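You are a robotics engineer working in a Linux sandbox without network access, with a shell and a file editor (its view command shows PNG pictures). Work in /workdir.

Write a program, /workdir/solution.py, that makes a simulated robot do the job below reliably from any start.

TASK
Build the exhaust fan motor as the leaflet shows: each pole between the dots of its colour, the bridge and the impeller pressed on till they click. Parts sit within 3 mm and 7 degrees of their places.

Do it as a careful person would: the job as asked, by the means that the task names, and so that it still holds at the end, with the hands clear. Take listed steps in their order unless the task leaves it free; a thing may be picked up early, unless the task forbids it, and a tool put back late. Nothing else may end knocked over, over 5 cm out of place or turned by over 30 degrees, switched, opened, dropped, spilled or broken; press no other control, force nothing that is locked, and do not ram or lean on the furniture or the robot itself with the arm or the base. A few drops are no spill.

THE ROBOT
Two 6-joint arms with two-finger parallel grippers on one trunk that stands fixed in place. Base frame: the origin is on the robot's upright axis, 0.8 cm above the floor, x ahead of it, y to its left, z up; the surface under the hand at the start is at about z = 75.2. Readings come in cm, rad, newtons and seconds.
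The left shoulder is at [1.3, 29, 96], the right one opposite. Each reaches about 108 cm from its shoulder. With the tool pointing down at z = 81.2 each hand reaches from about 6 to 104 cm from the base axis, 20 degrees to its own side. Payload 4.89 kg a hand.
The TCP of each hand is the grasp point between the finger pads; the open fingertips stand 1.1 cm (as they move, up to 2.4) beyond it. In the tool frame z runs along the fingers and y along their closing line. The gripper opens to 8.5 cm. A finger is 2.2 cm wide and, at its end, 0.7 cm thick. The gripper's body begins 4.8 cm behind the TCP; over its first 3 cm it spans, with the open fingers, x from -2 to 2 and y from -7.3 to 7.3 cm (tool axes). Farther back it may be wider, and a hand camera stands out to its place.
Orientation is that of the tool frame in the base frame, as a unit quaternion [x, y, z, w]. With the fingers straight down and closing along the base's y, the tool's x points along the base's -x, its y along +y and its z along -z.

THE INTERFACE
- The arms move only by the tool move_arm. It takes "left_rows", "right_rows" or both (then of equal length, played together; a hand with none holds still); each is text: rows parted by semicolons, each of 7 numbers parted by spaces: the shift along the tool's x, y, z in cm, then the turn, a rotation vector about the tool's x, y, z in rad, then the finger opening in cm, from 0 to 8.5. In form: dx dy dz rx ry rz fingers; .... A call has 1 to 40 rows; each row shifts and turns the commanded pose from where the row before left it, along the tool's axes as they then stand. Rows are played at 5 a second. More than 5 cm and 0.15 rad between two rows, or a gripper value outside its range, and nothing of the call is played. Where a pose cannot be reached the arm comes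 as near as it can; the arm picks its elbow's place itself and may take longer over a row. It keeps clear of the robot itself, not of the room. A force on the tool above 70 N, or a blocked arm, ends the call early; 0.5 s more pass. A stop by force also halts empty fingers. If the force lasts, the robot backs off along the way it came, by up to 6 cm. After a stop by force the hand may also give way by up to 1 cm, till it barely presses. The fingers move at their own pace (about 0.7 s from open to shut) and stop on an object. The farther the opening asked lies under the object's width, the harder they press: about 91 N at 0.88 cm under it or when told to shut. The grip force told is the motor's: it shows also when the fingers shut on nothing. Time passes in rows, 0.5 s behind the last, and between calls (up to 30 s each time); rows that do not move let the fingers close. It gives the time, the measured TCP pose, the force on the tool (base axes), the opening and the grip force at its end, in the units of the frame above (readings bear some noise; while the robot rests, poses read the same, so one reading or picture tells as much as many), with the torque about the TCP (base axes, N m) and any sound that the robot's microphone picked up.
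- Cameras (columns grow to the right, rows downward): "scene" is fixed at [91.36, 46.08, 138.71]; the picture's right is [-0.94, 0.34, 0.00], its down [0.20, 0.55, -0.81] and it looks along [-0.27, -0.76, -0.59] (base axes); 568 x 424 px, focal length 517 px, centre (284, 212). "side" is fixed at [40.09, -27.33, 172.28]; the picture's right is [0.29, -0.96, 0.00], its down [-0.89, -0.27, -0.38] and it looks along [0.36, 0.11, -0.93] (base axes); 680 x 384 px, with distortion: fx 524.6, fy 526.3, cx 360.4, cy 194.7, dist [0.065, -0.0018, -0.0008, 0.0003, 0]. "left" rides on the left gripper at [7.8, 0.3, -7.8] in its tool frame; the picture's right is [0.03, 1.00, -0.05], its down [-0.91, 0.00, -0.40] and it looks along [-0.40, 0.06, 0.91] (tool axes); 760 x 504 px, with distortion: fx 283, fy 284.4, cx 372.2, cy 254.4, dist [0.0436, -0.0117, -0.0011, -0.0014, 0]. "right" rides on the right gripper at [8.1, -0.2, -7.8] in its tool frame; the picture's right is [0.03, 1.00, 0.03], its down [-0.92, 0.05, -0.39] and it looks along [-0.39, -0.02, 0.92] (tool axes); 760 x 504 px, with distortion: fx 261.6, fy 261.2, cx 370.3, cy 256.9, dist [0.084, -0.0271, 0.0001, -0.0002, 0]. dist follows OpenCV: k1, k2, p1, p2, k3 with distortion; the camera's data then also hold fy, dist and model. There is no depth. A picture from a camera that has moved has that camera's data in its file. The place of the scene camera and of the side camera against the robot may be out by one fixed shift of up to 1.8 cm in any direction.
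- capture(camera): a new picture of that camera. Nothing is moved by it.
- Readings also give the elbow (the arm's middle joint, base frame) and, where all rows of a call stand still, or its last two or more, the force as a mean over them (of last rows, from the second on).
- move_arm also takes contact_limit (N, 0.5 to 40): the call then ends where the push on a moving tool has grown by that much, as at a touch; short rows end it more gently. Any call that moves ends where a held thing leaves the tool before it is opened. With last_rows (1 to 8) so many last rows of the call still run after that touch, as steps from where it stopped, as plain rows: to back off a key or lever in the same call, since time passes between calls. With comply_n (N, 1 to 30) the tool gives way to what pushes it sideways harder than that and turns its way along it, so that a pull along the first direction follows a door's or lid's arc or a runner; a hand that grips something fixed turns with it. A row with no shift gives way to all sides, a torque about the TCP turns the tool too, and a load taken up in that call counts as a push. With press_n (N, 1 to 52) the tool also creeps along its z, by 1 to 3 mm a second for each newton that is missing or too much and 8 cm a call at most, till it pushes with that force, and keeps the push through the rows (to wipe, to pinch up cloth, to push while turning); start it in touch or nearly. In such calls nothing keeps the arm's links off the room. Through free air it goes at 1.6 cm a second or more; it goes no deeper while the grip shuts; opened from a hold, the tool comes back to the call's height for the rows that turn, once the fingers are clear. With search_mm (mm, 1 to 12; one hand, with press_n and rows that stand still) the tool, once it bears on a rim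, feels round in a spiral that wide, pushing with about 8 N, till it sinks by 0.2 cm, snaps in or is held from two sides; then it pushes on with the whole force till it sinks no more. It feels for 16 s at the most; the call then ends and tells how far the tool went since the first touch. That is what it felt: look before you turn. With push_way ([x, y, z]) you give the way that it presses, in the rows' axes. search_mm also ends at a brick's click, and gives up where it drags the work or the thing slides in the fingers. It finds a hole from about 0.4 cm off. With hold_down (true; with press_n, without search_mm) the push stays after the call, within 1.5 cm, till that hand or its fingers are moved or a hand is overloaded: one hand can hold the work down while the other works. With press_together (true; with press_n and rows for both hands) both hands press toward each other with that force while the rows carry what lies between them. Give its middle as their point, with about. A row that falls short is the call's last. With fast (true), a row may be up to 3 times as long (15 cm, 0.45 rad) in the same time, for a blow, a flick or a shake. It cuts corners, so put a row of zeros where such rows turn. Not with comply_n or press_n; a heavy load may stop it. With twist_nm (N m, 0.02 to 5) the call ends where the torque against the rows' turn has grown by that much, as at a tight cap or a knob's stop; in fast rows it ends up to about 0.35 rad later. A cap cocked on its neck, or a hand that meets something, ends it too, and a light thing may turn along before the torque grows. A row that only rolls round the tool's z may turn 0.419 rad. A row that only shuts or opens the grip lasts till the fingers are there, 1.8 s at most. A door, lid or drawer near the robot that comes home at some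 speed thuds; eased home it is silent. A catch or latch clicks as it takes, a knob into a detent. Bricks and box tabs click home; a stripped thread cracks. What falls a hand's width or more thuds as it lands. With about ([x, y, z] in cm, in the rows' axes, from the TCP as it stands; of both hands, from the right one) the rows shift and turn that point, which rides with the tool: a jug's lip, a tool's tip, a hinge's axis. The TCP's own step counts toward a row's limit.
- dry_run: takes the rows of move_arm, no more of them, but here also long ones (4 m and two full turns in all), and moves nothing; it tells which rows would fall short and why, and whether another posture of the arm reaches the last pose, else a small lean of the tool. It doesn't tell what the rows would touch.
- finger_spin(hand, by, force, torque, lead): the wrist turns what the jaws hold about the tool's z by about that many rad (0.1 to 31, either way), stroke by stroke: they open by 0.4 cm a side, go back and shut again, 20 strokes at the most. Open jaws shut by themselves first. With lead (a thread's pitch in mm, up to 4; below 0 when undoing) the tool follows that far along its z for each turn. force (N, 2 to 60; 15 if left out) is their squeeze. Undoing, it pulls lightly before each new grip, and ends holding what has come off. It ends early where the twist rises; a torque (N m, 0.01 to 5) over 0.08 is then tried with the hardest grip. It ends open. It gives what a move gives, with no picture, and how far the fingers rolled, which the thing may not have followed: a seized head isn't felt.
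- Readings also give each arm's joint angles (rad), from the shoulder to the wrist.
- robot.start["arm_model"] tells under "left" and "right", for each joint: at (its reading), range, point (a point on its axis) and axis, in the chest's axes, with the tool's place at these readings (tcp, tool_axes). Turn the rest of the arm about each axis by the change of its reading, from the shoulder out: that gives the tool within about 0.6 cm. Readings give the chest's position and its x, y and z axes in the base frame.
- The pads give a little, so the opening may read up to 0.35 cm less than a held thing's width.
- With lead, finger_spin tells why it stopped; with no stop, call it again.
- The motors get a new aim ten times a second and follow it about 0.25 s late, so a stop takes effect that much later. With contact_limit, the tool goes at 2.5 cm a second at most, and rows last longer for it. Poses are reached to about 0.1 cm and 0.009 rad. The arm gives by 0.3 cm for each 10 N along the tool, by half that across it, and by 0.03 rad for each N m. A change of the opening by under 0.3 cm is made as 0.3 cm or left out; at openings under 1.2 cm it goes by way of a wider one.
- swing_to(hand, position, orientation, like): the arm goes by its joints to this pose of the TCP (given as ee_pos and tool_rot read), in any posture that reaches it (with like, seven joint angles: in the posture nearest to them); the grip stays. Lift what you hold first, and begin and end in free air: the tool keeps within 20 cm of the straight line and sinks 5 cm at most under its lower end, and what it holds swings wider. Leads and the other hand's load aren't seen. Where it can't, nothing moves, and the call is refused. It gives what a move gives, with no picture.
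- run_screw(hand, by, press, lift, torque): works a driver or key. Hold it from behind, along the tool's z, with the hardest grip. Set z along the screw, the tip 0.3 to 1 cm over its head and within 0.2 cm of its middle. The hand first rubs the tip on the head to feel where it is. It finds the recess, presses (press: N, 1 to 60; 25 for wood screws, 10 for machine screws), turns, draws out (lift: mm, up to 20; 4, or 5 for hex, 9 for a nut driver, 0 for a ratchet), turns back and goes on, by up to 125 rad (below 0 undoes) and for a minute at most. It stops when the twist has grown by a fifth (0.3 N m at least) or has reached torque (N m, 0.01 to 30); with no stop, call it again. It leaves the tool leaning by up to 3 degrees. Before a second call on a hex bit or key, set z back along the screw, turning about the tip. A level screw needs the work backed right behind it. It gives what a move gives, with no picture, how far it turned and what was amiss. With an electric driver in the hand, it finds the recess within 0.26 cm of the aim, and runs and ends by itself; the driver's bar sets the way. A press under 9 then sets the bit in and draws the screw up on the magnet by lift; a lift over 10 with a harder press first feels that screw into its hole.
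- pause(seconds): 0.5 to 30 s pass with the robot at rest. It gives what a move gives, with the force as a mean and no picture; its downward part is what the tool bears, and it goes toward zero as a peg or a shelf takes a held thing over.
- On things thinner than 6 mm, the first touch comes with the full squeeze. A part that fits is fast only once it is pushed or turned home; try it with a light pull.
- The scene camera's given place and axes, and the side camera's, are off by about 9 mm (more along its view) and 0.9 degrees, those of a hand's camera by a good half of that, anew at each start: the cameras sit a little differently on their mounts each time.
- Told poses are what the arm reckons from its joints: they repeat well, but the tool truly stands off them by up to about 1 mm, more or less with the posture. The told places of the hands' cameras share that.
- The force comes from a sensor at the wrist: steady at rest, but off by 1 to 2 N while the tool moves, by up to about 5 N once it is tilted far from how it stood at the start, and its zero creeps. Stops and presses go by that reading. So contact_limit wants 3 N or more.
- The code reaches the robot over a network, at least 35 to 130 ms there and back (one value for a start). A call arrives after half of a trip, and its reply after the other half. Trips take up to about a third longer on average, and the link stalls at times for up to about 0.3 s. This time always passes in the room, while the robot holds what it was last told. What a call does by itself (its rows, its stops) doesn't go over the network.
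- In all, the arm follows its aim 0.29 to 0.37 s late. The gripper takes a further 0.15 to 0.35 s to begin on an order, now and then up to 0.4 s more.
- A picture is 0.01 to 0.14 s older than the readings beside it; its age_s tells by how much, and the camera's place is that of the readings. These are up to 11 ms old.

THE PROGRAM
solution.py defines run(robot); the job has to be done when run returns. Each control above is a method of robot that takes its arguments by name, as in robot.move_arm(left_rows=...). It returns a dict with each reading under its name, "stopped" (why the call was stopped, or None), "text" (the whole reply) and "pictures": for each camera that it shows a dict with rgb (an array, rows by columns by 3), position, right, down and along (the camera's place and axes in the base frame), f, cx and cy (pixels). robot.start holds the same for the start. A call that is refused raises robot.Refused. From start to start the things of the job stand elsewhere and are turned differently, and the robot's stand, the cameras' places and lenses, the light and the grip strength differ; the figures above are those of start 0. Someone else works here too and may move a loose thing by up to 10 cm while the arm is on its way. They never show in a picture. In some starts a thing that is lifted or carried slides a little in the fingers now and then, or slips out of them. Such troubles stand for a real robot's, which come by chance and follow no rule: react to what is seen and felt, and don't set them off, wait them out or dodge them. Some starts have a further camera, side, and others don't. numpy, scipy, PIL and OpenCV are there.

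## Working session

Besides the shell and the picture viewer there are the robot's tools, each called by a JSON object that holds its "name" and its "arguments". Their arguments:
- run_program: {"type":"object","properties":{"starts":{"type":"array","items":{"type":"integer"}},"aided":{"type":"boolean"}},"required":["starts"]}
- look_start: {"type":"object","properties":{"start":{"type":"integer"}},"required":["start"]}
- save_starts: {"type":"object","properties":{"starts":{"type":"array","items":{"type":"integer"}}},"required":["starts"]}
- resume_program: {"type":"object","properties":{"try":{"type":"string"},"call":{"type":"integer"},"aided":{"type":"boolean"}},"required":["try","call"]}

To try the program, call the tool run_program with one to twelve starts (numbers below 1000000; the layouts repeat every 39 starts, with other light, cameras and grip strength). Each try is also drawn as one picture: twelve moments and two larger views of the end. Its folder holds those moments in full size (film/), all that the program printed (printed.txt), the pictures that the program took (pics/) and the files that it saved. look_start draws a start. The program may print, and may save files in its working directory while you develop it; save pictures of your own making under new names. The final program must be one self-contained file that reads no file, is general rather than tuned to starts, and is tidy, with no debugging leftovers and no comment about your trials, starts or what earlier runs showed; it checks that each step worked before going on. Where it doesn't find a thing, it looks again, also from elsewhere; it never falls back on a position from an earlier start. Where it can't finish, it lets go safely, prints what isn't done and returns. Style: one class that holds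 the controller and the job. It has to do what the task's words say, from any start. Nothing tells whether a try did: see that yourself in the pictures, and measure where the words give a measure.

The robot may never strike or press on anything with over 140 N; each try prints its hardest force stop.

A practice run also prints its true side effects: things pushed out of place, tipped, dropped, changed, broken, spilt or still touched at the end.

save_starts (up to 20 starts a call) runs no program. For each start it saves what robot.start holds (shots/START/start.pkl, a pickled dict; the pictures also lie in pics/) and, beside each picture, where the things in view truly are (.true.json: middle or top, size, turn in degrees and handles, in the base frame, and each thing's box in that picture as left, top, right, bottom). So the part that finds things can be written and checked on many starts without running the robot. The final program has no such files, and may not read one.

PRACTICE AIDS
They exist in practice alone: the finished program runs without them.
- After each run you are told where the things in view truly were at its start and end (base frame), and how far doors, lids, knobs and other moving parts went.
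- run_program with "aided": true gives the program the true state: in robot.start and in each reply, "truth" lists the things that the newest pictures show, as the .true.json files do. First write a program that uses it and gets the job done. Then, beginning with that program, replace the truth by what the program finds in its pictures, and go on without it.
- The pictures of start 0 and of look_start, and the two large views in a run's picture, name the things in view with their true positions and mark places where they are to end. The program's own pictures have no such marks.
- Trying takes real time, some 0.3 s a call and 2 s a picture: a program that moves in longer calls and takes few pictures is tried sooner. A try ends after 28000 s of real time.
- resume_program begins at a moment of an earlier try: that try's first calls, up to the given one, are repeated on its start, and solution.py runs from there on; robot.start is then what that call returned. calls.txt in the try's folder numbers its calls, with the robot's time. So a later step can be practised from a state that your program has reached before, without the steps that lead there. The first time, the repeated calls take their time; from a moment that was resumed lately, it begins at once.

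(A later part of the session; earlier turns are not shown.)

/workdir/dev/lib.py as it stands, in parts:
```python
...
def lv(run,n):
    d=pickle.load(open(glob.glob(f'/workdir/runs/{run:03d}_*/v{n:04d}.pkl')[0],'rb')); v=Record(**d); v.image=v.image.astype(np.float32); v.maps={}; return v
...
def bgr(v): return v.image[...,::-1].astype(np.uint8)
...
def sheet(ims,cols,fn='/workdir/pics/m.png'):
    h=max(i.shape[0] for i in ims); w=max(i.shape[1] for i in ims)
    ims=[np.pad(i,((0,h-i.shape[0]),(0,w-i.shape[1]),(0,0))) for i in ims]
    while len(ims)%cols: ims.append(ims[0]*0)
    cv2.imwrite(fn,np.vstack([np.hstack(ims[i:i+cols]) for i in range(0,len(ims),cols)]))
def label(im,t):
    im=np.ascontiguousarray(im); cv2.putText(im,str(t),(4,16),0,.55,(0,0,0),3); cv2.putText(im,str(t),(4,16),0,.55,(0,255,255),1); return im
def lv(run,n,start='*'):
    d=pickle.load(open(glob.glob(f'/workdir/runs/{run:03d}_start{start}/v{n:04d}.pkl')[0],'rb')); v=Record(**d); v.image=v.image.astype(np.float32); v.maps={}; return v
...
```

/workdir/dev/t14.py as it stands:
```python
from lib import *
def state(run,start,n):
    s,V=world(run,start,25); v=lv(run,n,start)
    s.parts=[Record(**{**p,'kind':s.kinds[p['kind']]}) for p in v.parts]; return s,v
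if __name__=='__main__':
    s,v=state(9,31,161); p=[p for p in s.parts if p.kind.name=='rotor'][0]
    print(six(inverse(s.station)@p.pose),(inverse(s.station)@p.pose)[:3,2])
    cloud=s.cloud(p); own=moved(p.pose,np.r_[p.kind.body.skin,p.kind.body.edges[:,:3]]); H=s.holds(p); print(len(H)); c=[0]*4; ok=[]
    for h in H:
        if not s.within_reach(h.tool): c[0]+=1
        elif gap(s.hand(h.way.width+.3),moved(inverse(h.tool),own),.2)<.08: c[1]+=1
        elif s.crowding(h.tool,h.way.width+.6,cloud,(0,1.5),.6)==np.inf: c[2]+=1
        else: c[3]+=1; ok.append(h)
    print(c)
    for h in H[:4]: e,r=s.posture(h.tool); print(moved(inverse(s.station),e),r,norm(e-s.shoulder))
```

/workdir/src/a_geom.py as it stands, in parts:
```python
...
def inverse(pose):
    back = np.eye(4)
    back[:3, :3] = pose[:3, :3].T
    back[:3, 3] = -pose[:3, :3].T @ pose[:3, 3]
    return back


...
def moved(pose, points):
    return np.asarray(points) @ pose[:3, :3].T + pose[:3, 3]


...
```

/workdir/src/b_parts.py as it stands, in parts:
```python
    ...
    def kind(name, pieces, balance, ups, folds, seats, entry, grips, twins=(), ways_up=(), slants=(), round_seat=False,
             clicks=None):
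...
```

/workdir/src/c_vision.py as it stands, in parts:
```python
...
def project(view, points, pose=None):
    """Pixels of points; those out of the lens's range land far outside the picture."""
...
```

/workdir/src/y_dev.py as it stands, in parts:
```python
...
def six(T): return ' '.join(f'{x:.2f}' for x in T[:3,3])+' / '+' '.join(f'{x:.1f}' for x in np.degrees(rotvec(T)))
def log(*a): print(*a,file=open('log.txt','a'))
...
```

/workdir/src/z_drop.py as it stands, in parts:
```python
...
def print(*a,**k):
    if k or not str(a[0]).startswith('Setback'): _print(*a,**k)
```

```bash
cd /workdir/dev && cat > t32.py <<'EOF'
from t14 import *
ims=[]
for run,st,ns in ((19,14,(294,296)),(17,8,(302,304))):
    s,_=state(run,st,ns[-1])
    for p in s.parts:
        if p.kind.name=='separator': print(st,p.seat,six(inverse(s.station)@p.pose),moved(inverse(s.station)@p.pose,p.kind.body.corners)[:,2].max())
    for n in ns:
        v=lv(run,n,st); c=project(v,moved(s.frame,[0,0,3])).astype(int); ims.append(label(cv2.resize(bgr(v)[max(c[1]-110,0):c[1]+110,c[0]-110:c[0]+110],None,fx=2,fy=2,interpolation=cv2.INTER_CUBIC)[::-1,::-1],n))
sheet(ims,4)
EOF
python3 t32.py
```

```text
14 1 [ 0.008  4.541  1.138  0.001  0.001 -1.573] 5.950122759673378
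14 3 [-0.03  -4.489  1.146 -0.002  0.002  1.568] 5.959391789197207
14 None [-0.517 -2.646  2.816 -1.566 -0.018 -0.224] 3.2014543673848572
14 2 [-4.514  0.004  1.144  0.037 -0.003 -0.001] 5.960863437546363
8 3 [ 0.064 -4.814  1.217 -0.007  0.    -1.567] 6.369513944737662
8 1 [-0.01   4.86   1.225 -0.    -0.001 -1.564] 6.37202023639072
8 0 [ 4.836 -0.014  1.215  0.011 -0.001 -3.137] 6.3695708361510155
8 None [ 0.788 -0.331  2.671  0.24  -1.327 -0.342] 4.941422373836117
```

View /workdir/pics/m.png

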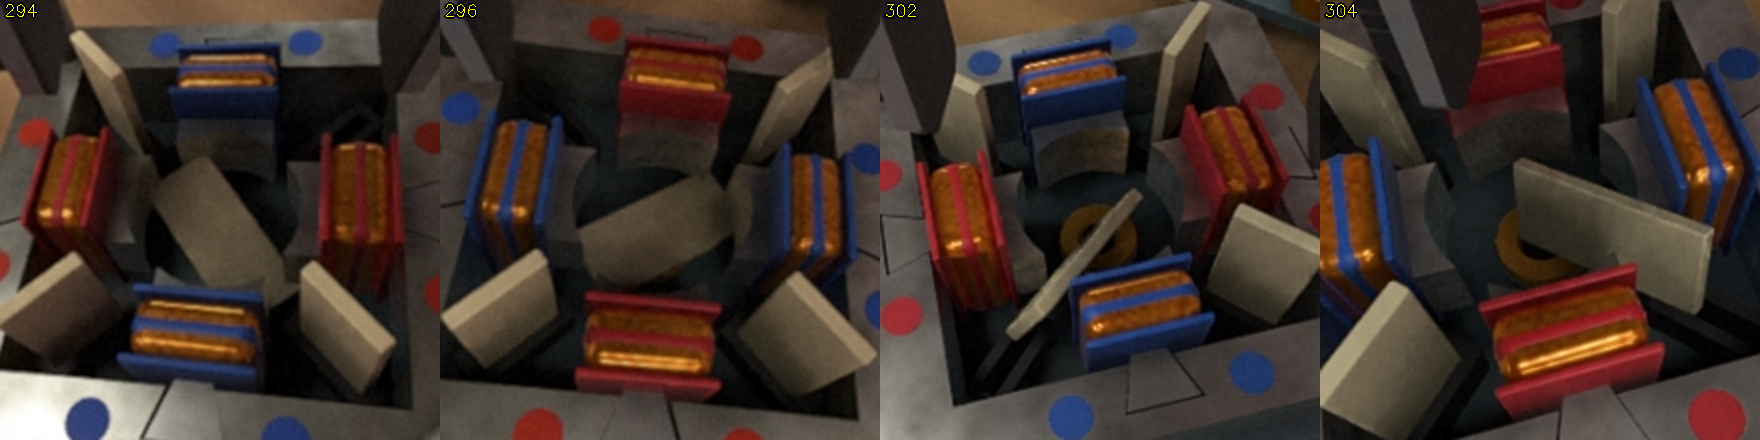

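{"name": "run_program", "arguments": {"starts": [19,109,138,113,128,101,121,105]}}

```text
start 19: the program ran to its end; ended at 499 s after 231 calls; force stops 0; side effects: none; picture: runs/025_start19/film.png
truly, at the start (base frame, cm): red wound pole middle [74.5, -24.1, 78.4], turned -104.0 degrees; fibre separator middle [91.3, -14.8, 78.9], turned -175.0 degrees; blue wound pole middle [82.4, -25.7, 78.4], turned -143.0 degrees; fibre separator middle [92.3, -20.1, 78.9], turned -170.0 degrees; red wound pole middle [79.7, -17.3, 78.4], turned -63.0 degrees; fibre separator middle [92.7, -23.5, 78.9], turned -158.0 degrees; blue wound pole middle [73.4, -16.3, 78.4], turned 79.0 degrees; fibre separator middle [92.4, -27.4, 78.9], turned 173.0 degrees; cage rotor middle [65.9, -49.5, 80.4], turned -115.0 degrees; bearing bridge middle [94.7, -39.4, 78.0], turned -85.0 degrees; green impeller middle [88.7, -56.0, 77.9], turned -175.0 degrees; small green screwdriver middle [67.3, 5.6, 81.9], turned -31.0 degrees; right start button middle [72.9, -2.4, 76.4], slid to -0.0 (shut 0.0, open 0.4); wound stator middle [78.5, 29.5, 89.5], turned 136.0 degrees; right emergency stop head middle [75.6, -5.0, 77.8], turned to -0.0 degrees (shut 0.0, open 45.0); right emergency stop middle [75.6, -5.0, 77.4], slid to -0.0 (shut 0.0, open 0.5)
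truly, at the end (base frame, cm): red wound pole middle [77.6, -35.7, 79.6], turned 139.0 degrees; fibre separator middle [81.1, -43.2, 80.1], turned 95.0 degrees; blue wound pole middle [78.0, -41.6, 79.6], turned -131.0 degrees; fibre separator middle [80.4, -33.6, 80.1], turned 94.0 degrees; red wound pole middle [84.0, -41.2, 79.6], turned -40.0 degrees; fibre separator middle [75.9, -38.8, 80.1], turned -175.0 degrees; blue wound pole middle [83.5, -35.2, 79.6], turned 49.0 degrees; fibre separator middle [85.5, -38.1, 80.1], turned -175.0 degrees; cage rotor middle [80.7, -38.5, 81.9], turned -177.0 degrees; bearing bridge middle [80.7, -38.4, 83.9], turned -86.0 degrees; green impeller middle [80.8, -38.6, 86.5], turned -86.0 degrees; motor frame middle [80.7, -38.4, 80.2], turned -86.0 degrees; exhaust fan board middle [83.9, -38.2, 76.6], turned -85.0 degrees; right pause button middle [72.9, -8.2, 76.4], slid to -0.0 (shut 0.0, open 0.4); right emergency stop head middle [75.6, -5.0, 77.8], turned to -0.0 degrees (shut 0.0, open 45.0); right emergency stop middle [75.6, -5.0, 77.4], slid to -0.0 (shut 0.0, open 0.5)
truly, parts that move: right start button slides from 0 (shut) to 4 (open) mm: -0 at the start, -0 to -0 on the way, -0 at the end; right emergency stop head turns from 0 (shut) to 45 (open) degrees: -0 at the start, -0 to -0 on the way, -0 at the end; right emergency stop slides from 0 (shut) to 5 (open) mm: -0 at the start, -0 to -0 on the way, -0 at the end; right pause button slides from 0 (shut) to 4 (open) mm: -0 at the start, -0 to -0 on the way, -0 at the end
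The motor is built.

start 109: the program ran to its end; ended at 674 s after 267 calls; force stops 0; side effects: none; picture: runs/025_start109/film.png
truly, at the start (base frame, cm): red wound pole middle [67.6, -20.7, 78.6], turned -84.0 degrees; fibre separator middle [77.1, -11.5, 79.1], turned -178.0 degrees; blue wound pole middle [66.8, -13.2, 78.6], turned -19.0 degrees; fibre separator middle [73.5, -18.2, 79.1], turned 172.0 degrees; red wound pole middle [58.3, -22.9, 78.6], turned -77.0 degrees; fibre separator middle [75.5, -20.5, 79.1], turned -179.0 degrees; blue wound pole middle [55.9, -15.8, 78.6], turned 54.0 degrees; fibre separator middle [75.7, -22.5, 79.1], turned -170.0 degrees; cage rotor middle [46.4, -51.3, 77.9], turned 92.0 degrees; bearing bridge middle [77.4, -37.9, 78.2], turned -89.0 degrees; green impeller middle [70.5, -54.3, 78.1], turned -179.0 degrees; slot liner middle [83.4, 2.7, 96.0], turned -101.0 degrees; right emergency stop head middle [60.1, -2.5, 78.0], turned to -0.0 degrees (shut 0.0, open 45.0); slot liner middle [83.0, 7.7, 96.0], turned -89.0 degrees; rusty wound stator middle [66.2, 1.3, 81.7], turned -157.0 degrees; right emergency stop middle [60.1, -2.5, 77.6], slid to -0.0 (shut 0.0, open 0.5)
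truly, at the end (base frame, cm): red wound pole middle [66.4, -39.1, 79.8], turned -43.0 degrees; fibre separator middle [63.4, -41.1, 80.3], turned 91.0 degrees; blue wound pole middle [60.5, -39.3, 79.8], turned -133.0 degrees; fibre separator middle [63.3, -31.4, 80.3], turned 91.0 degrees; red wound pole middle [60.3, -33.3, 79.8], turned 136.0 degrees; fibre separator middle [58.6, -36.3, 80.3], turned 1.0 degrees; blue wound pole middle [66.4, -33.1, 79.8], turned 47.0 degrees; fibre separator middle [68.2, -36.1, 80.3], turned -178.0 degrees; cage rotor middle [63.4, -36.3, 82.1], turned -116.0 degrees; bearing bridge middle [63.4, -36.2, 84.2], turned -89.0 degrees; green impeller middle [63.4, -36.4, 86.8], turned -89.0 degrees; motor frame middle [63.4, -36.2, 80.4], turned -89.0 degrees; exhaust fan board middle [66.7, -36.1, 76.8], turned -89.0 degrees; wound stator middle [64.8, 31.8, 89.8], turned 133.0 degrees; right pause button middle [57.2, -5.6, 76.7], slid to -0.0 (shut 0.0, open 0.4); right emergency stop head middle [60.1, -2.5, 78.0], turned to -0.0 degrees (shut 0.0, open 45.0)
truly, parts that move: right emergency stop head turns from 0 (shut) to 45 (open) degrees: -0 at the start, -0 to -0 on the way, -0 at the end; right emergency stop slides from 0 (shut) to 5 (open) mm: -0 at the start, -0 to -0 on the way, -0 at the end; right start button slides from 0 (shut) to 4 (open) mm: -0 at the start, -0 to -0 on the way, -0 at the end; right pause button slides from 0 (shut) to 4 (open) mm: -0 at the start, -0 to -0 on the way, -0 at the end
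Setback: the rotor is no longer where it was.
Setback: the impeller has been moved.
The motor is built.

start 138: the program ran to its end; ended at 557 s after 222 calls; force stops 0; side effects: none; picture: runs/025_start138/film.png
truly, at the start (base frame, cm): red wound pole middle [61.5, -14.5, 78.5], turned 158.0 degrees; fibre separator middle [78.9, -16.3, 79.0], turned -176.0 degrees; blue wound pole middle [62.2, -19.2, 78.5], turned 149.0 degrees; fibre separator middle [80.8, -19.3, 79.0], turned -165.0 degrees; red wound pole middle [70.1, -24.6, 78.5], turned -25.0 degrees; fibre separator middle [80.5, -21.7, 79.0], turned -176.0 degrees; blue wound pole middle [72.2, -18.1, 78.5], turned -161.0 degrees; fibre separator middle [80.7, -23.9, 79.0], turned -180.0 degrees; cage rotor middle [56.0, -50.6, 80.4], turned -78.0 degrees; bearing bridge middle [82.9, -37.7, 78.1], turned -86.0 degrees; green impeller middle [77.2, -53.1, 78.0], turned -176.0 degrees; right emergency stop head middle [65.1, -3.1, 78.1], turned to -0.0 degrees (shut 0.0, open 45.0); right pause button middle [62.4, -6.3, 76.8], slid to -0.0 (shut 0.0, open 0.4); right emergency stop middle [65.1, -3.1, 77.7], slid to -0.0 (shut 0.0, open 0.5); right start button middle [62.4, -0.5, 76.8], slid to -0.0 (shut 0.0, open 0.4); rusty wound stator middle [71.1, 1.0, 81.8], turned -155.0 degrees
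truly, at the end (base frame, cm): red wound pole middle [67.0, -34.0, 79.6], turned 138.0 degrees; fibre separator middle [70.2, -41.1, 80.1], turned 93.0 degrees; blue wound pole middle [72.5, -33.6, 79.6], turned 48.0 degrees; fibre separator middle [69.6, -32.2, 80.1], turned -86.0 degrees; red wound pole middle [72.9, -39.3, 79.6], turned -40.0 degrees; fibre separator middle [65.5, -37.0, 80.1], turned -176.0 degrees; blue wound pole middle [67.3, -39.6, 79.6], turned -131.0 degrees; fibre separator middle [74.4, -36.3, 80.1], turned -176.0 degrees; cage rotor middle [70.0, -36.6, 81.7], turned 18.0 degrees; bearing bridge middle [69.9, -36.6, 83.6], turned -86.0 degrees; green impeller middle [70.0, -36.8, 86.1], turned -85.0 degrees; motor frame middle [69.9, -36.6, 80.2], turned -86.0 degrees; exhaust fan board middle [73.0, -36.4, 76.8], turned -86.0 degrees; small green screwdriver middle [58.8, 13.1, 76.6], turned 86.0 degrees; right pause button middle [62.4, -6.3, 76.8], slid to -0.0 (shut 0.0, open 0.4); wound stator middle [68.6, 31.3, 89.9], turned 135.0 degrees
truly, parts that move: right emergency stop head turns from 0 (shut) to 45 (open) degrees: -0 at the start, -0 to -0 on the way, -0 at the end; right pause button slides from 0 (shut) to 4 (open) mm: -0 at the start, -0 to -0 on the way, -0 at the end; right emergency stop slides from 0 (shut) to 5 (open) mm: -0 at the start, -0 to -0 on the way, -0 at the end; right start button slides from 0 (shut) to 4 (open) mm: -0 at the start, -0 to -0 on the way, -0 at the end; tester power switch turns from -14 (shut) to 14 (open) degrees: -14 at the start, -14 to -14 on the way, -14 at the end
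The motor is built.

start 113: the program ran to its end; ended at 557 s after 238 calls; force stops 0; side effects: none; picture: runs/025_start113/film.png
truly, at the start (base frame, cm): red wound pole middle [61.5, -12.1, 79.2], turned 62.0 degrees; fibre separator middle [78.3, -10.3, 79.7], turned -175.0 degrees; blue wound pole middle [66.1, -12.3, 79.2], turned -128.0 degrees; fibre separator middle [78.0, -12.5, 79.7], turned -176.0 degrees; red wound pole middle [61.4, -22.4, 79.2], turned 165.0 degrees; fibre separator middle [78.5, -16.5, 79.7], turned -170.0 degrees; blue wound pole middle [69.0, -20.9, 79.2], turned 103.0 degrees; fibre separator middle [80.3, -22.4, 79.7], turned -177.0 degrees; cage rotor middle [60.1, -49.6, 82.1], turned -179.0 degrees; bearing bridge middle [81.9, -34.8, 78.7], turned -85.0 degrees; green impeller middle [76.1, -51.5, 78.6], turned -175.0 degrees; right emergency stop head middle [62.6, -0.5, 78.6], turned to -0.0 degrees (shut 0.0, open 45.0); right emergency stop middle [62.6, -0.5, 78.2], slid to -0.0 (shut 0.0, open 0.5); right start button middle [59.8, 2.1, 77.2], slid to -0.0 (shut 0.0, open 0.4); right pause button middle [59.9, -3.7, 77.2], slid to -0.0 (shut 0.0, open 0.4); rusty wound stator middle [68.4, 3.7, 82.3], turned -154.0 degrees
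truly, at the end (base frame, cm): red wound pole middle [64.7, -31.2, 80.4], turned 140.0 degrees; fibre separator middle [72.7, -33.5, 80.9], turned 6.0 degrees; blue wound pole middle [65.2, -37.2, 80.4], turned -130.0 degrees; fibre separator middle [63.2, -34.4, 80.9], turned -175.0 degrees; red wound pole middle [71.2, -36.6, 80.4], turned -40.0 degrees; fibre separator middle [67.5, -29.2, 80.9], turned 95.0 degrees; blue wound pole middle [70.6, -30.7, 80.4], turned 50.0 degrees; fibre separator middle [68.3, -38.7, 80.9], turned 95.0 degrees; cage rotor middle [67.9, -34.0, 82.7], turned -175.0 degrees; bearing bridge middle [67.9, -33.9, 84.7], turned -85.0 degrees; green impeller middle [68.0, -34.1, 87.3], turned -85.0 degrees; motor frame middle [67.9, -33.9, 81.0], turned -85.0 degrees; wound stator middle [65.2, 34.0, 90.3], turned 136.0 degrees; exhaust fan board middle [71.1, -33.7, 77.4], turned -85.0 degrees; small green screwdriver middle [59.5, 15.8, 77.0], turned 93.0 degrees; right pause button middle [59.9, -3.7, 77.2], slid to -0.0 (shut 0.0, open 0.4)
truly, parts that move: right emergency stop head turns from 0 (shut) to 45 (open) degrees: -0 at the start, -0 to -0 on the way, -0 at the end; right emergency stop slides from 0 (shut) to 5 (open) mm: -0 at the start, -0 to -0 on the way, -0 at the end; right start button slides from 0 (shut) to 4 (open) mm: -0 at the start, -0 to -0 on the way, -0 at the end; right pause button slides from 0 (shut) to 4 (open) mm: -0 at the start, -0 to -0 on the way, -0 at the end
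Setback: the blue pole is no longer where it was.
The motor is built.

start 128: the program ran to its end; ended at 595 s after 259 calls; force stops 0; side effects: none; picture: runs/025_start128/film.png
truly, at the start (base frame, cm): red wound pole middle [75.8, -12.7, 79.2], turned -103.0 degrees; fibre separator middle [86.3, -6.1, 79.7], turned -178.0 degrees; blue wound pole middle [69.6, -16.9, 79.2], turned -1.0 degrees; fibre separator middle [87.5, -10.1, 79.7], turned -177.0 degrees; red wound pole middle [69.1, -7.1, 79.2], turned -127.0 degrees; fibre separator middle [87.2, -12.5, 79.7], turned -176.0 degrees; blue wound pole middle [79.1, -5.9, 79.2], turned 138.0 degrees; fibre separator middle [88.0, -17.7, 79.7], turned 173.0 degrees; cage rotor middle [65.5, -44.1, 81.3], turned -74.0 degrees; bearing bridge middle [89.8, -29.7, 78.8], turned -86.0 degrees; green impeller middle [83.6, -46.3, 78.7], turned -176.0 degrees; right start button middle [68.5, 7.5, 77.3], slid to -0.0 (shut 0.0, open 0.4); right emergency stop head middle [71.2, 4.9, 78.7], turned to -0.0 degrees (shut 0.0, open 45.0); right emergency stop middle [71.2, 4.9, 78.2], slid to -0.0 (shut 0.0, open 0.5); right pause button middle [68.4, 1.7, 77.3], slid to -0.0 (shut 0.0, open 0.4); small green screwdriver middle [65.7, 24.5, 77.0], turned 109.0 degrees
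truly, at the end (base frame, cm): red wound pole middle [79.1, -31.4, 80.5], turned -41.0 degrees; fibre separator middle [76.2, -33.4, 81.0], turned 94.0 degrees; blue wound pole middle [73.0, -31.7, 80.5], turned -131.0 degrees; fibre separator middle [80.6, -28.3, 81.0], turned -176.0 degrees; red wound pole middle [72.6, -25.8, 80.5], turned 139.0 degrees; fibre separator middle [71.1, -29.0, 81.0], turned -176.0 degrees; blue wound pole middle [78.6, -25.4, 80.5], turned 49.0 degrees; fibre separator middle [75.5, -23.9, 81.0], turned -86.0 degrees; cage rotor middle [75.9, -28.6, 82.7], turned 15.0 degrees; bearing bridge middle [75.8, -28.6, 84.8], turned -86.0 degrees; green impeller middle [75.9, -28.8, 87.4], turned -87.0 degrees; motor frame middle [75.8, -28.6, 81.1], turned -86.0 degrees; exhaust fan board middle [79.1, -28.4, 77.4], turned -86.0 degrees; right pause button middle [68.4, 1.7, 77.3], slid to -0.0 (shut 0.0, open 0.4); right emergency stop head middle [71.2, 4.9, 78.7], turned to -0.0 degrees (shut 0.0, open 45.0); right emergency stop middle [71.2, 4.9, 78.2], slid to -0.0 (shut 0.0, open 0.5)
truly, parts that move: right start button slides from 0 (shut) to 4 (open) mm: -0 at the start, -0 to -0 on the way, -0 at the end; right emergency stop head turns from 0 (shut) to 45 (open) degrees: -0 at the start, -0 to -0 on the way, -0 at the end; right emergency stop slides from 0 (shut) to 5 (open) mm: -0 at the start, -0 to -0 on the way, -0 at the end; right pause button slides from 0 (shut) to 4 (open) mm: -0 at the start, -0 to -0 on the way, -0 at the end
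Setback: the blue pole is no longer where it was.
Setback: the separator slipped out of the fingers.
The motor is built.

start 101: the program ran to its end; ended at 528 s after 224 calls; force stops 0; side effects: none; picture: runs/025_start101/film.png
truly, at the start (base frame, cm): red wound pole middle [66.8, -25.3, 78.2], turned -154.0 degrees; fibre separator middle [86.2, -19.1, 78.7], turned 165.0 degrees; blue wound pole middle [68.6, -20.2, 78.2], turned -95.0 degrees; fibre separator middle [87.1, -21.8, 78.7], turned 175.0 degrees; red wound pole middle [77.2, -16.8, 78.2], turned 6.0 degrees; fibre separator middle [86.8, -25.5, 78.7], turned 175.0 degrees; blue wound pole middle [76.2, -25.3, 78.2], turned 68.0 degrees; fibre separator middle [85.2, -27.2, 78.7], turned 166.0 degrees; cage rotor middle [54.9, -49.1, 77.4], turned 57.0 degrees; bearing bridge middle [86.7, -43.1, 77.8], turned -95.0 degrees; green impeller middle [78.0, -58.7, 77.7], turned 175.0 degrees; right pause button middle [70.3, -8.7, 76.2], slid to -0.0 (shut 0.0, open 0.4); right start button middle [71.2, -3.0, 76.2], slid to -0.0 (shut 0.0, open 0.4); right emergency stop head middle [73.5, -6.0, 77.6], turned to -0.0 degrees (shut 0.0, open 45.0); right emergency stop middle [73.5, -6.0, 77.2], slid to -0.0 (shut 0.0, open 0.5); small green screwdriver middle [70.3, 9.3, 76.0], turned 49.0 degrees
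truly, at the end (base frame, cm): red wound pole middle [75.7, -43.1, 79.4], turned -50.0 degrees; fibre separator middle [73.3, -35.0, 79.9], turned 85.0 degrees; blue wound pole middle [69.6, -42.5, 79.4], turned -140.0 degrees; fibre separator middle [72.5, -44.6, 79.9], turned 85.0 degrees; red wound pole middle [70.2, -36.6, 79.4], turned 130.0 degrees; fibre separator middle [77.8, -40.2, 79.9], turned 175.0 degrees; blue wound pole middle [76.2, -37.0, 79.4], turned 40.0 degrees; fibre separator middle [68.1, -39.4, 79.9], turned 175.0 degrees; cage rotor middle [72.9, -39.8, 81.7], turned 124.0 degrees; bearing bridge middle [72.9, -39.8, 83.8], turned -95.0 degrees; green impeller middle [72.9, -39.9, 86.4], turned -95.0 degrees; motor frame middle [72.9, -39.8, 80.0], turned -95.0 degrees; exhaust fan board middle [76.2, -40.1, 76.4], turned -95.0 degrees; right pause button middle [70.3, -8.7, 76.2], slid to -0.0 (shut 0.0, open 0.4); right emergency stop head middle [73.5, -6.0, 77.6], turned to -0.0 degrees (shut 0.0, open 45.0); right emergency stop middle [73.5, -6.0, 77.2], slid to -0.0 (shut 0.0, open 0.5)
truly, parts that move: right pause button slides from 0 (shut) to 4 (open) mm: -0 at the start, -0 to -0 on the way, -0 at the end; right start button slides from 0 (shut) to 4 (open) mm: -0 at the start, -0 to -0 on the way, -0 at the end; right emergency stop head turns from 0 (shut) to 45 (open) degrees: -0 at the start, -0 to -0 on the way, -0 at the end; right emergency stop slides from 0 (shut) to 5 (open) mm: -0 at the start, -0 to -0 on the way, -0 at the end
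The motor is built.

start 121: the program ran to its end; ended at 545 s after 237 calls; force stops 0; side effects: none; picture: runs/025_start121/film.png
truly, at the start (base frame, cm): red wound pole middle [62.3, -23.2, 78.7], turned -62.0 degrees; fibre separator middle [79.9, -11.4, 79.2], turned -174.0 degrees; blue wound pole middle [74.3, -12.9, 78.7], turned 90.0 degrees; fibre separator middle [80.3, -15.1, 79.2], turned -174.0 degrees; red wound pole middle [73.5, -19.2, 78.7], turned 100.0 degrees; fibre separator middle [79.7, -17.2, 79.2], turned -158.0 degrees; blue wound pole middle [60.4, -15.7, 78.7], turned -105.0 degrees; fibre separator middle [81.1, -22.4, 79.2], turned -174.0 degrees; cage rotor middle [56.3, -42.6, 80.7], turned -149.0 degrees; bearing bridge middle [84.0, -35.9, 78.3], turned -84.0 degrees; green impeller middle [78.6, -52.7, 78.2], turned -174.0 degrees; right emergency stop head middle [63.9, -2.1, 78.1], turned to -0.0 degrees (shut 0.0, open 45.0); right start button middle [61.1, 0.4, 76.7], slid to -0.0 (shut 0.0, open 0.4); right emergency stop middle [63.9, -2.1, 77.7], slid to -0.0 (shut 0.0, open 0.5); right pause button middle [61.3, -5.4, 76.7], slid to -0.0 (shut 0.0, open 0.4); rusty wound stator middle [69.6, 2.3, 81.8], turned -152.0 degrees
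truly, at the end (base frame, cm): red wound pole middle [73.3, -38.0, 79.9], turned -38.0 degrees; fibre separator middle [69.5, -30.6, 80.4], turned 96.0 degrees; blue wound pole middle [72.7, -32.0, 79.9], turned 51.0 degrees; fibre separator middle [74.8, -34.8, 80.4], turned -174.0 degrees; red wound pole middle [66.7, -32.7, 79.9], turned 141.0 degrees; fibre separator middle [65.3, -35.9, 80.4], turned -174.0 degrees; blue wound pole middle [67.3, -38.6, 79.9], turned -127.0 degrees; fibre separator middle [70.5, -40.2, 80.4], turned 96.0 degrees; cage rotor middle [70.1, -35.3, 82.2], turned -54.0 degrees; bearing bridge middle [70.0, -35.4, 84.2], turned -84.0 degrees; green impeller middle [70.1, -35.5, 86.9], turned -83.0 degrees; motor frame middle [70.0, -35.4, 80.5], turned -84.0 degrees; exhaust fan board middle [73.2, -35.0, 76.9], turned -84.0 degrees; right pause button middle [61.3, -5.4, 76.7], slid to -0.0 (shut 0.0, open 0.4); right emergency stop head middle [63.9, -2.1, 78.1], turned to -0.0 degrees (shut 0.0, open 45.0); right emergency stop middle [63.9, -2.1, 77.7], slid to -0.0 (shut 0.0, open 0.5)
truly, parts that move: right emergency stop head turns from 0 (shut) to 45 (open) degrees: -0 at the start, -0 to -0 on the way, -0 at the end; right start button slides from 0 (shut) to 4 (open) mm: -0 at the start, -0 to -0 on the way, -0 at the end; right emergency stop slides from 0 (shut) to 5 (open) mm: -0 at the start, -0 to -0 on the way, -0 at the end; right pause button slides from 0 (shut) to 4 (open) mm: -0 at the start, -0 to -0 on the way, -0 at the end
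The motor is built.

start 105: the program ran to its end; ended at 520 s after 237 calls; force stops 0; side effects: none; picture: runs/025_start105/film.png
truly, at the start (base frame, cm): red wound pole middle [60.5, -17.7, 78.8], turned 76.0 degrees; fibre separator middle [79.2, -7.5, 79.3], turned -169.0 degrees; blue wound pole middle [61.9, -11.9, 78.8], turned -91.0 degrees; fibre separator middle [80.8, -12.6, 79.3], turned 179.0 degrees; red wound pole middle [69.7, -9.0, 78.8], turned -153.0 degrees; fibre separator middle [78.9, -15.1, 79.3], turned -179.0 degrees; blue wound pole middle [71.3, -15.8, 78.8], turned 174.0 degrees; fibre separator middle [79.6, -22.4, 79.3], turned 172.0 degrees; cage rotor middle [53.8, -44.4, 80.8], turned 73.0 degrees; bearing bridge middle [81.7, -33.9, 78.4], turned -91.0 degrees; green impeller middle [74.0, -50.0, 78.3], turned 179.0 degrees; right pause button middle [63.1, -0.6, 76.8], slid to -0.0 (shut 0.0, open 0.4); right emergency stop head middle [66.2, 2.3, 78.2], turned to -0.0 degrees (shut 0.0, open 45.0); right start button middle [63.7, 5.2, 76.8], slid to -0.0 (shut 0.0, open 0.4); right emergency stop middle [66.2, 2.3, 77.8], slid to -0.0 (shut 0.0, open 0.5); small green screwdriver middle [65.0, 18.9, 76.6], turned 87.0 degrees
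truly, at the end (base frame, cm): red wound pole middle [64.9, -28.4, 80.0], turned 134.0 degrees; fibre separator middle [67.7, -36.3, 80.5], turned 88.0 degrees; blue wound pole middle [64.7, -34.4, 80.0], turned -136.0 degrees; fibre separator middle [72.6, -31.6, 80.5], turned 179.0 degrees; red wound pole middle [70.7, -34.6, 80.0], turned -46.0 degrees; fibre separator middle [62.9, -31.4, 80.5], turned 179.0 degrees; blue wound pole middle [70.8, -28.6, 80.0], turned 44.0 degrees; fibre separator middle [67.9, -26.6, 80.5], turned -92.0 degrees; cage rotor middle [67.8, -31.5, 82.3], turned 100.0 degrees; bearing bridge middle [67.8, -31.5, 84.4], turned -91.0 degrees; green impeller middle [67.8, -31.6, 87.0], turned -91.0 degrees; motor frame middle [67.8, -31.5, 80.6], turned -91.0 degrees; exhaust fan board middle [71.0, -31.6, 77.0], turned -91.0 degrees; right pause button middle [63.1, -0.6, 76.8], slid to -0.0 (shut 0.0, open 0.4); right emergency stop head middle [66.2, 2.3, 78.2], turned to -0.0 degrees (shut 0.0, open 45.0); right emergency stop middle [66.2, 2.3, 77.8], slid to -0.0 (shut 0.0, open 0.5)
truly, parts that move: right pause button slides from 0 (shut) to 4 (open) mm: -0 at the start, -0 to -0 on the way, -0 at the end; right emergency stop head turns from 0 (shut) to 45 (open) degrees: -0 at the start, -0 to -0 on the way, -0 at the end; right start button slides from 0 (shut) to 4 (open) mm: -0 at the start, -0 to -0 on the way, -0 at the end; right emergency stop slides from 0 (shut) to 5 (open) mm: -0 at the start, -0 to -0 on the way, -0 at the end
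Setback: the red pole is no longer where it was.
The motor is built.
```

```bash
cd /workdir; for s in 19 109 138 113 128 101 121 105; do echo "## $s"; ./sm.sh 25 $s | grep -v "fit examine\|take_stock\|rotor \[.*share 0.[5-9]\|snap'\]" | cut -c1-160; done; cd dev; python3 - <<'EOF'
from lib import *
import re
ims=[]
for st in (19,109,138,113,128,101,121,105):
    L=open(f'/workdir/runs/025_start{st}/log.txt').read(); n=int(re.search(r'fit review bridge \[(\d+)',L)[1]); v=lv(25,n,st)
    c=project(v,moved(v.me['frame'],[0,0,4])).astype(int); ims.append(label(cv2.resize(bgr(v)[max(c[1]-110,0):c[1]+110,c[0]-130:c[0]+130],None,fx=1.5,fy=1.5,interpolation=cv2.INTER_CUBIC)[::-1,::-1],st))
sheet(ims,4)
EOF
```

```text
## 19
   hold red pole [52] [0.53, 0.67, 0.67, 0.53, 0.4, 0.42, 0.37]
## 109
   find rotor in 12: -12.32 -14.57 1.35 / -0.5 -89.8 -0.5 merit 0.59 28s
== take separator #127 from 12.54 15.38 -0.08 / -0.2 -0.1 -0.6 seat 2 c5.1 w2.25 o3.5 tip[-0.   0.4  4.4] t0/0 r-1.5/1.4
   fit review separator [157] d 0.07 -0.07 0 / -0.7 -0.5 1.0 share 0.46
== take rotor #161 from -12.41 -14.61 1.26 / -0.2 -87.5 -0.2 seat None c10.2 w1.02 o2.2 tip[-0.4  0.   5.5] t0/2 r-0.6/1.6
   find rotor in 2: -21.00 0.90 1.06 / -68.3 -67.4 -70.8 merit 0.61 1s
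!! SETBACK 176 the rotor is no longer where it was
   fit review separator [180] d 0.15 -0.09 0.01 / -0.8 -0.5 -0.9 share 0.44
== take rotor #184 from -20.96 0.92 1.24 / -67.3 -66.8 -71.0 seat 0 c3.2 w1.02 o2.2 tip[-0.4 -0.   5.7] t36/51 r-1.2/-0.2
   hold rotor [191] [0.53, 0.64, 0.63, 0.49, 0.48, 0.48, 0.36, 0.39, 0.4, 0.43, 0.4, 0.31, 0.35]
   fit review separator [198] d 0.14 -0.12 0 / -1.2 -0.9 0.3 share 0.45
   fit take impeller [230] d 0.03 0 0 / 0.0 0.0 0.1 share 0.08
!! SETBACK 230 the impeller has been moved
   find impeller in 3: 10.09 -16.03 0.01 / -0.2 0 35.9 merit 0.90 1s
## 138
== take separator #111 from 11.98 16.64 -0.02 / 0.1 -0.2 10.8 seat 1 c4.3 w0.38 o1.0 tip[ 0.2 -0.   4.2] t16/16 r-0.1/-1.6
   hold separator [118] [0.69, 0.68, 0.82, 0.84, 0.79, 0.56, 0.62]
   err 0.03 0.01 -0.57 / -0.2 -0.2 -0.1
== take separator #127 from 11.58 14.21 -0.03 / -0.2 0.1 -1.2 seat 2 c5.2 w2.08 o3.3 tip[0. 0. 4.] t0/0 r1.6/1.4
   fit review blue pole [175] d -0.08 -0.05 -0.02 / -1.3 0.3 1.7 share 0.48
## 113
   find blue pole in 2: 4.22 15.70 0.02 / -0.2 -0.1 -135.2 merit 0.74 1s
!! SETBACK 45 the blue pole is no longer where it was
   hold separator [110] [0.87, 0.97, 0.58, 0.65, 0.58, 0.57, 0.59]
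   hold separator [126] [0.71, 0.75, 0.65, 0.57, 0.57, 0.54, 0.51]
== take separator #135 from 12.49 22.64 -0.01 / -0.5 -0.2 -0.8 seat 0 c5.0 w2.25 o3.4 tip[0.  0.  4.4] t0/0 r-1.4/1.4
## 128
!! SETBACK 29 the blue pole is no longer where it was
== take separator #135 from 12.49 15.34 -0.01 / -0.3 0 -0.9 seat 0 c5.0 w2.25 o3.4 tip[0.  0.  4.4] t0/0 r-1.4/1.5
  #141 t350.9 {} at [87.04, -13.08, 92.76] off 0 F [0.0, 0.8, -0.6] g 1.8 0.0 ['stopped in row 3 : the held thing left the tool']
!! SETBACK 141 the separator slipped out of the fingers
   find separator in 3: 12.53 15.26 -0.05 / 2.2 -0.2 -0.8 merit 0.95 2s
   hold separator [162] [0.84, 0.87, 0.76, 0.71, 0.67, 0.73, 0.69]
## 101
== take separator #127 from 12.60 15.51 -0.01 / 0.4 0.0 -0.6 seat 0 c4.3 w0.41 o1.0 tip[ 0.9 -0.   4.5] t8/8 r0.1/-0.1
== take rotor #161 from -12.69 -13.14 1.28 / -21.8 -86.1 -22.5 seat 0 c3.2 w1.03 o2.2 tip[-0.6  0.   5.6] t36/52 r0.2/-0.3
   hold rotor [168] [0.45, 0.72, 0.57, 0.32, 0.38, 0.31, 0.29, 0.42, 0.62, 0.54, 0.37, 0.45, 0.49]
   err -0.13 0.05 0.48 / 0 0.5 0.1
  seated 0 -0.20 -0.08 0.06 / -0.4 1.4 30.0
   hold bridge [188] [0.8, 0.83, 0.31, 0.28, 0.33, 0.3, 0.27]
  #216 t513.5 feel at [72.09, -39.72, 88.77] off 0 F [0.6, 0.1, 0.2] g 3.48 82.7 ['heard: snap', "stopped in row 19 : CONTACT"]
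## 121
   find rotor in 12: -14.37 -5.68 -0.90 / 0.0 0.4 -4.9 merit 0.57 51s
== take separator #127 from 11.69 16.98 -0.05 / -0.2 0.0 15.7 seat 2 c4.6 w0.41 o1.0 tip[-1.  -0.   4.1] t28/28 r-0.2/-0.3
   fit take rotor [163] d -0.02 -0.03 0 / 0.0 0.0 0.0 share 0.49
## 105
   find red pole in 2: -2.91 14.49 0.01 / -0.1 -0.3 -153.4 merit 0.76 1s
!! SETBACK 77 the red pole is no longer where it was
```

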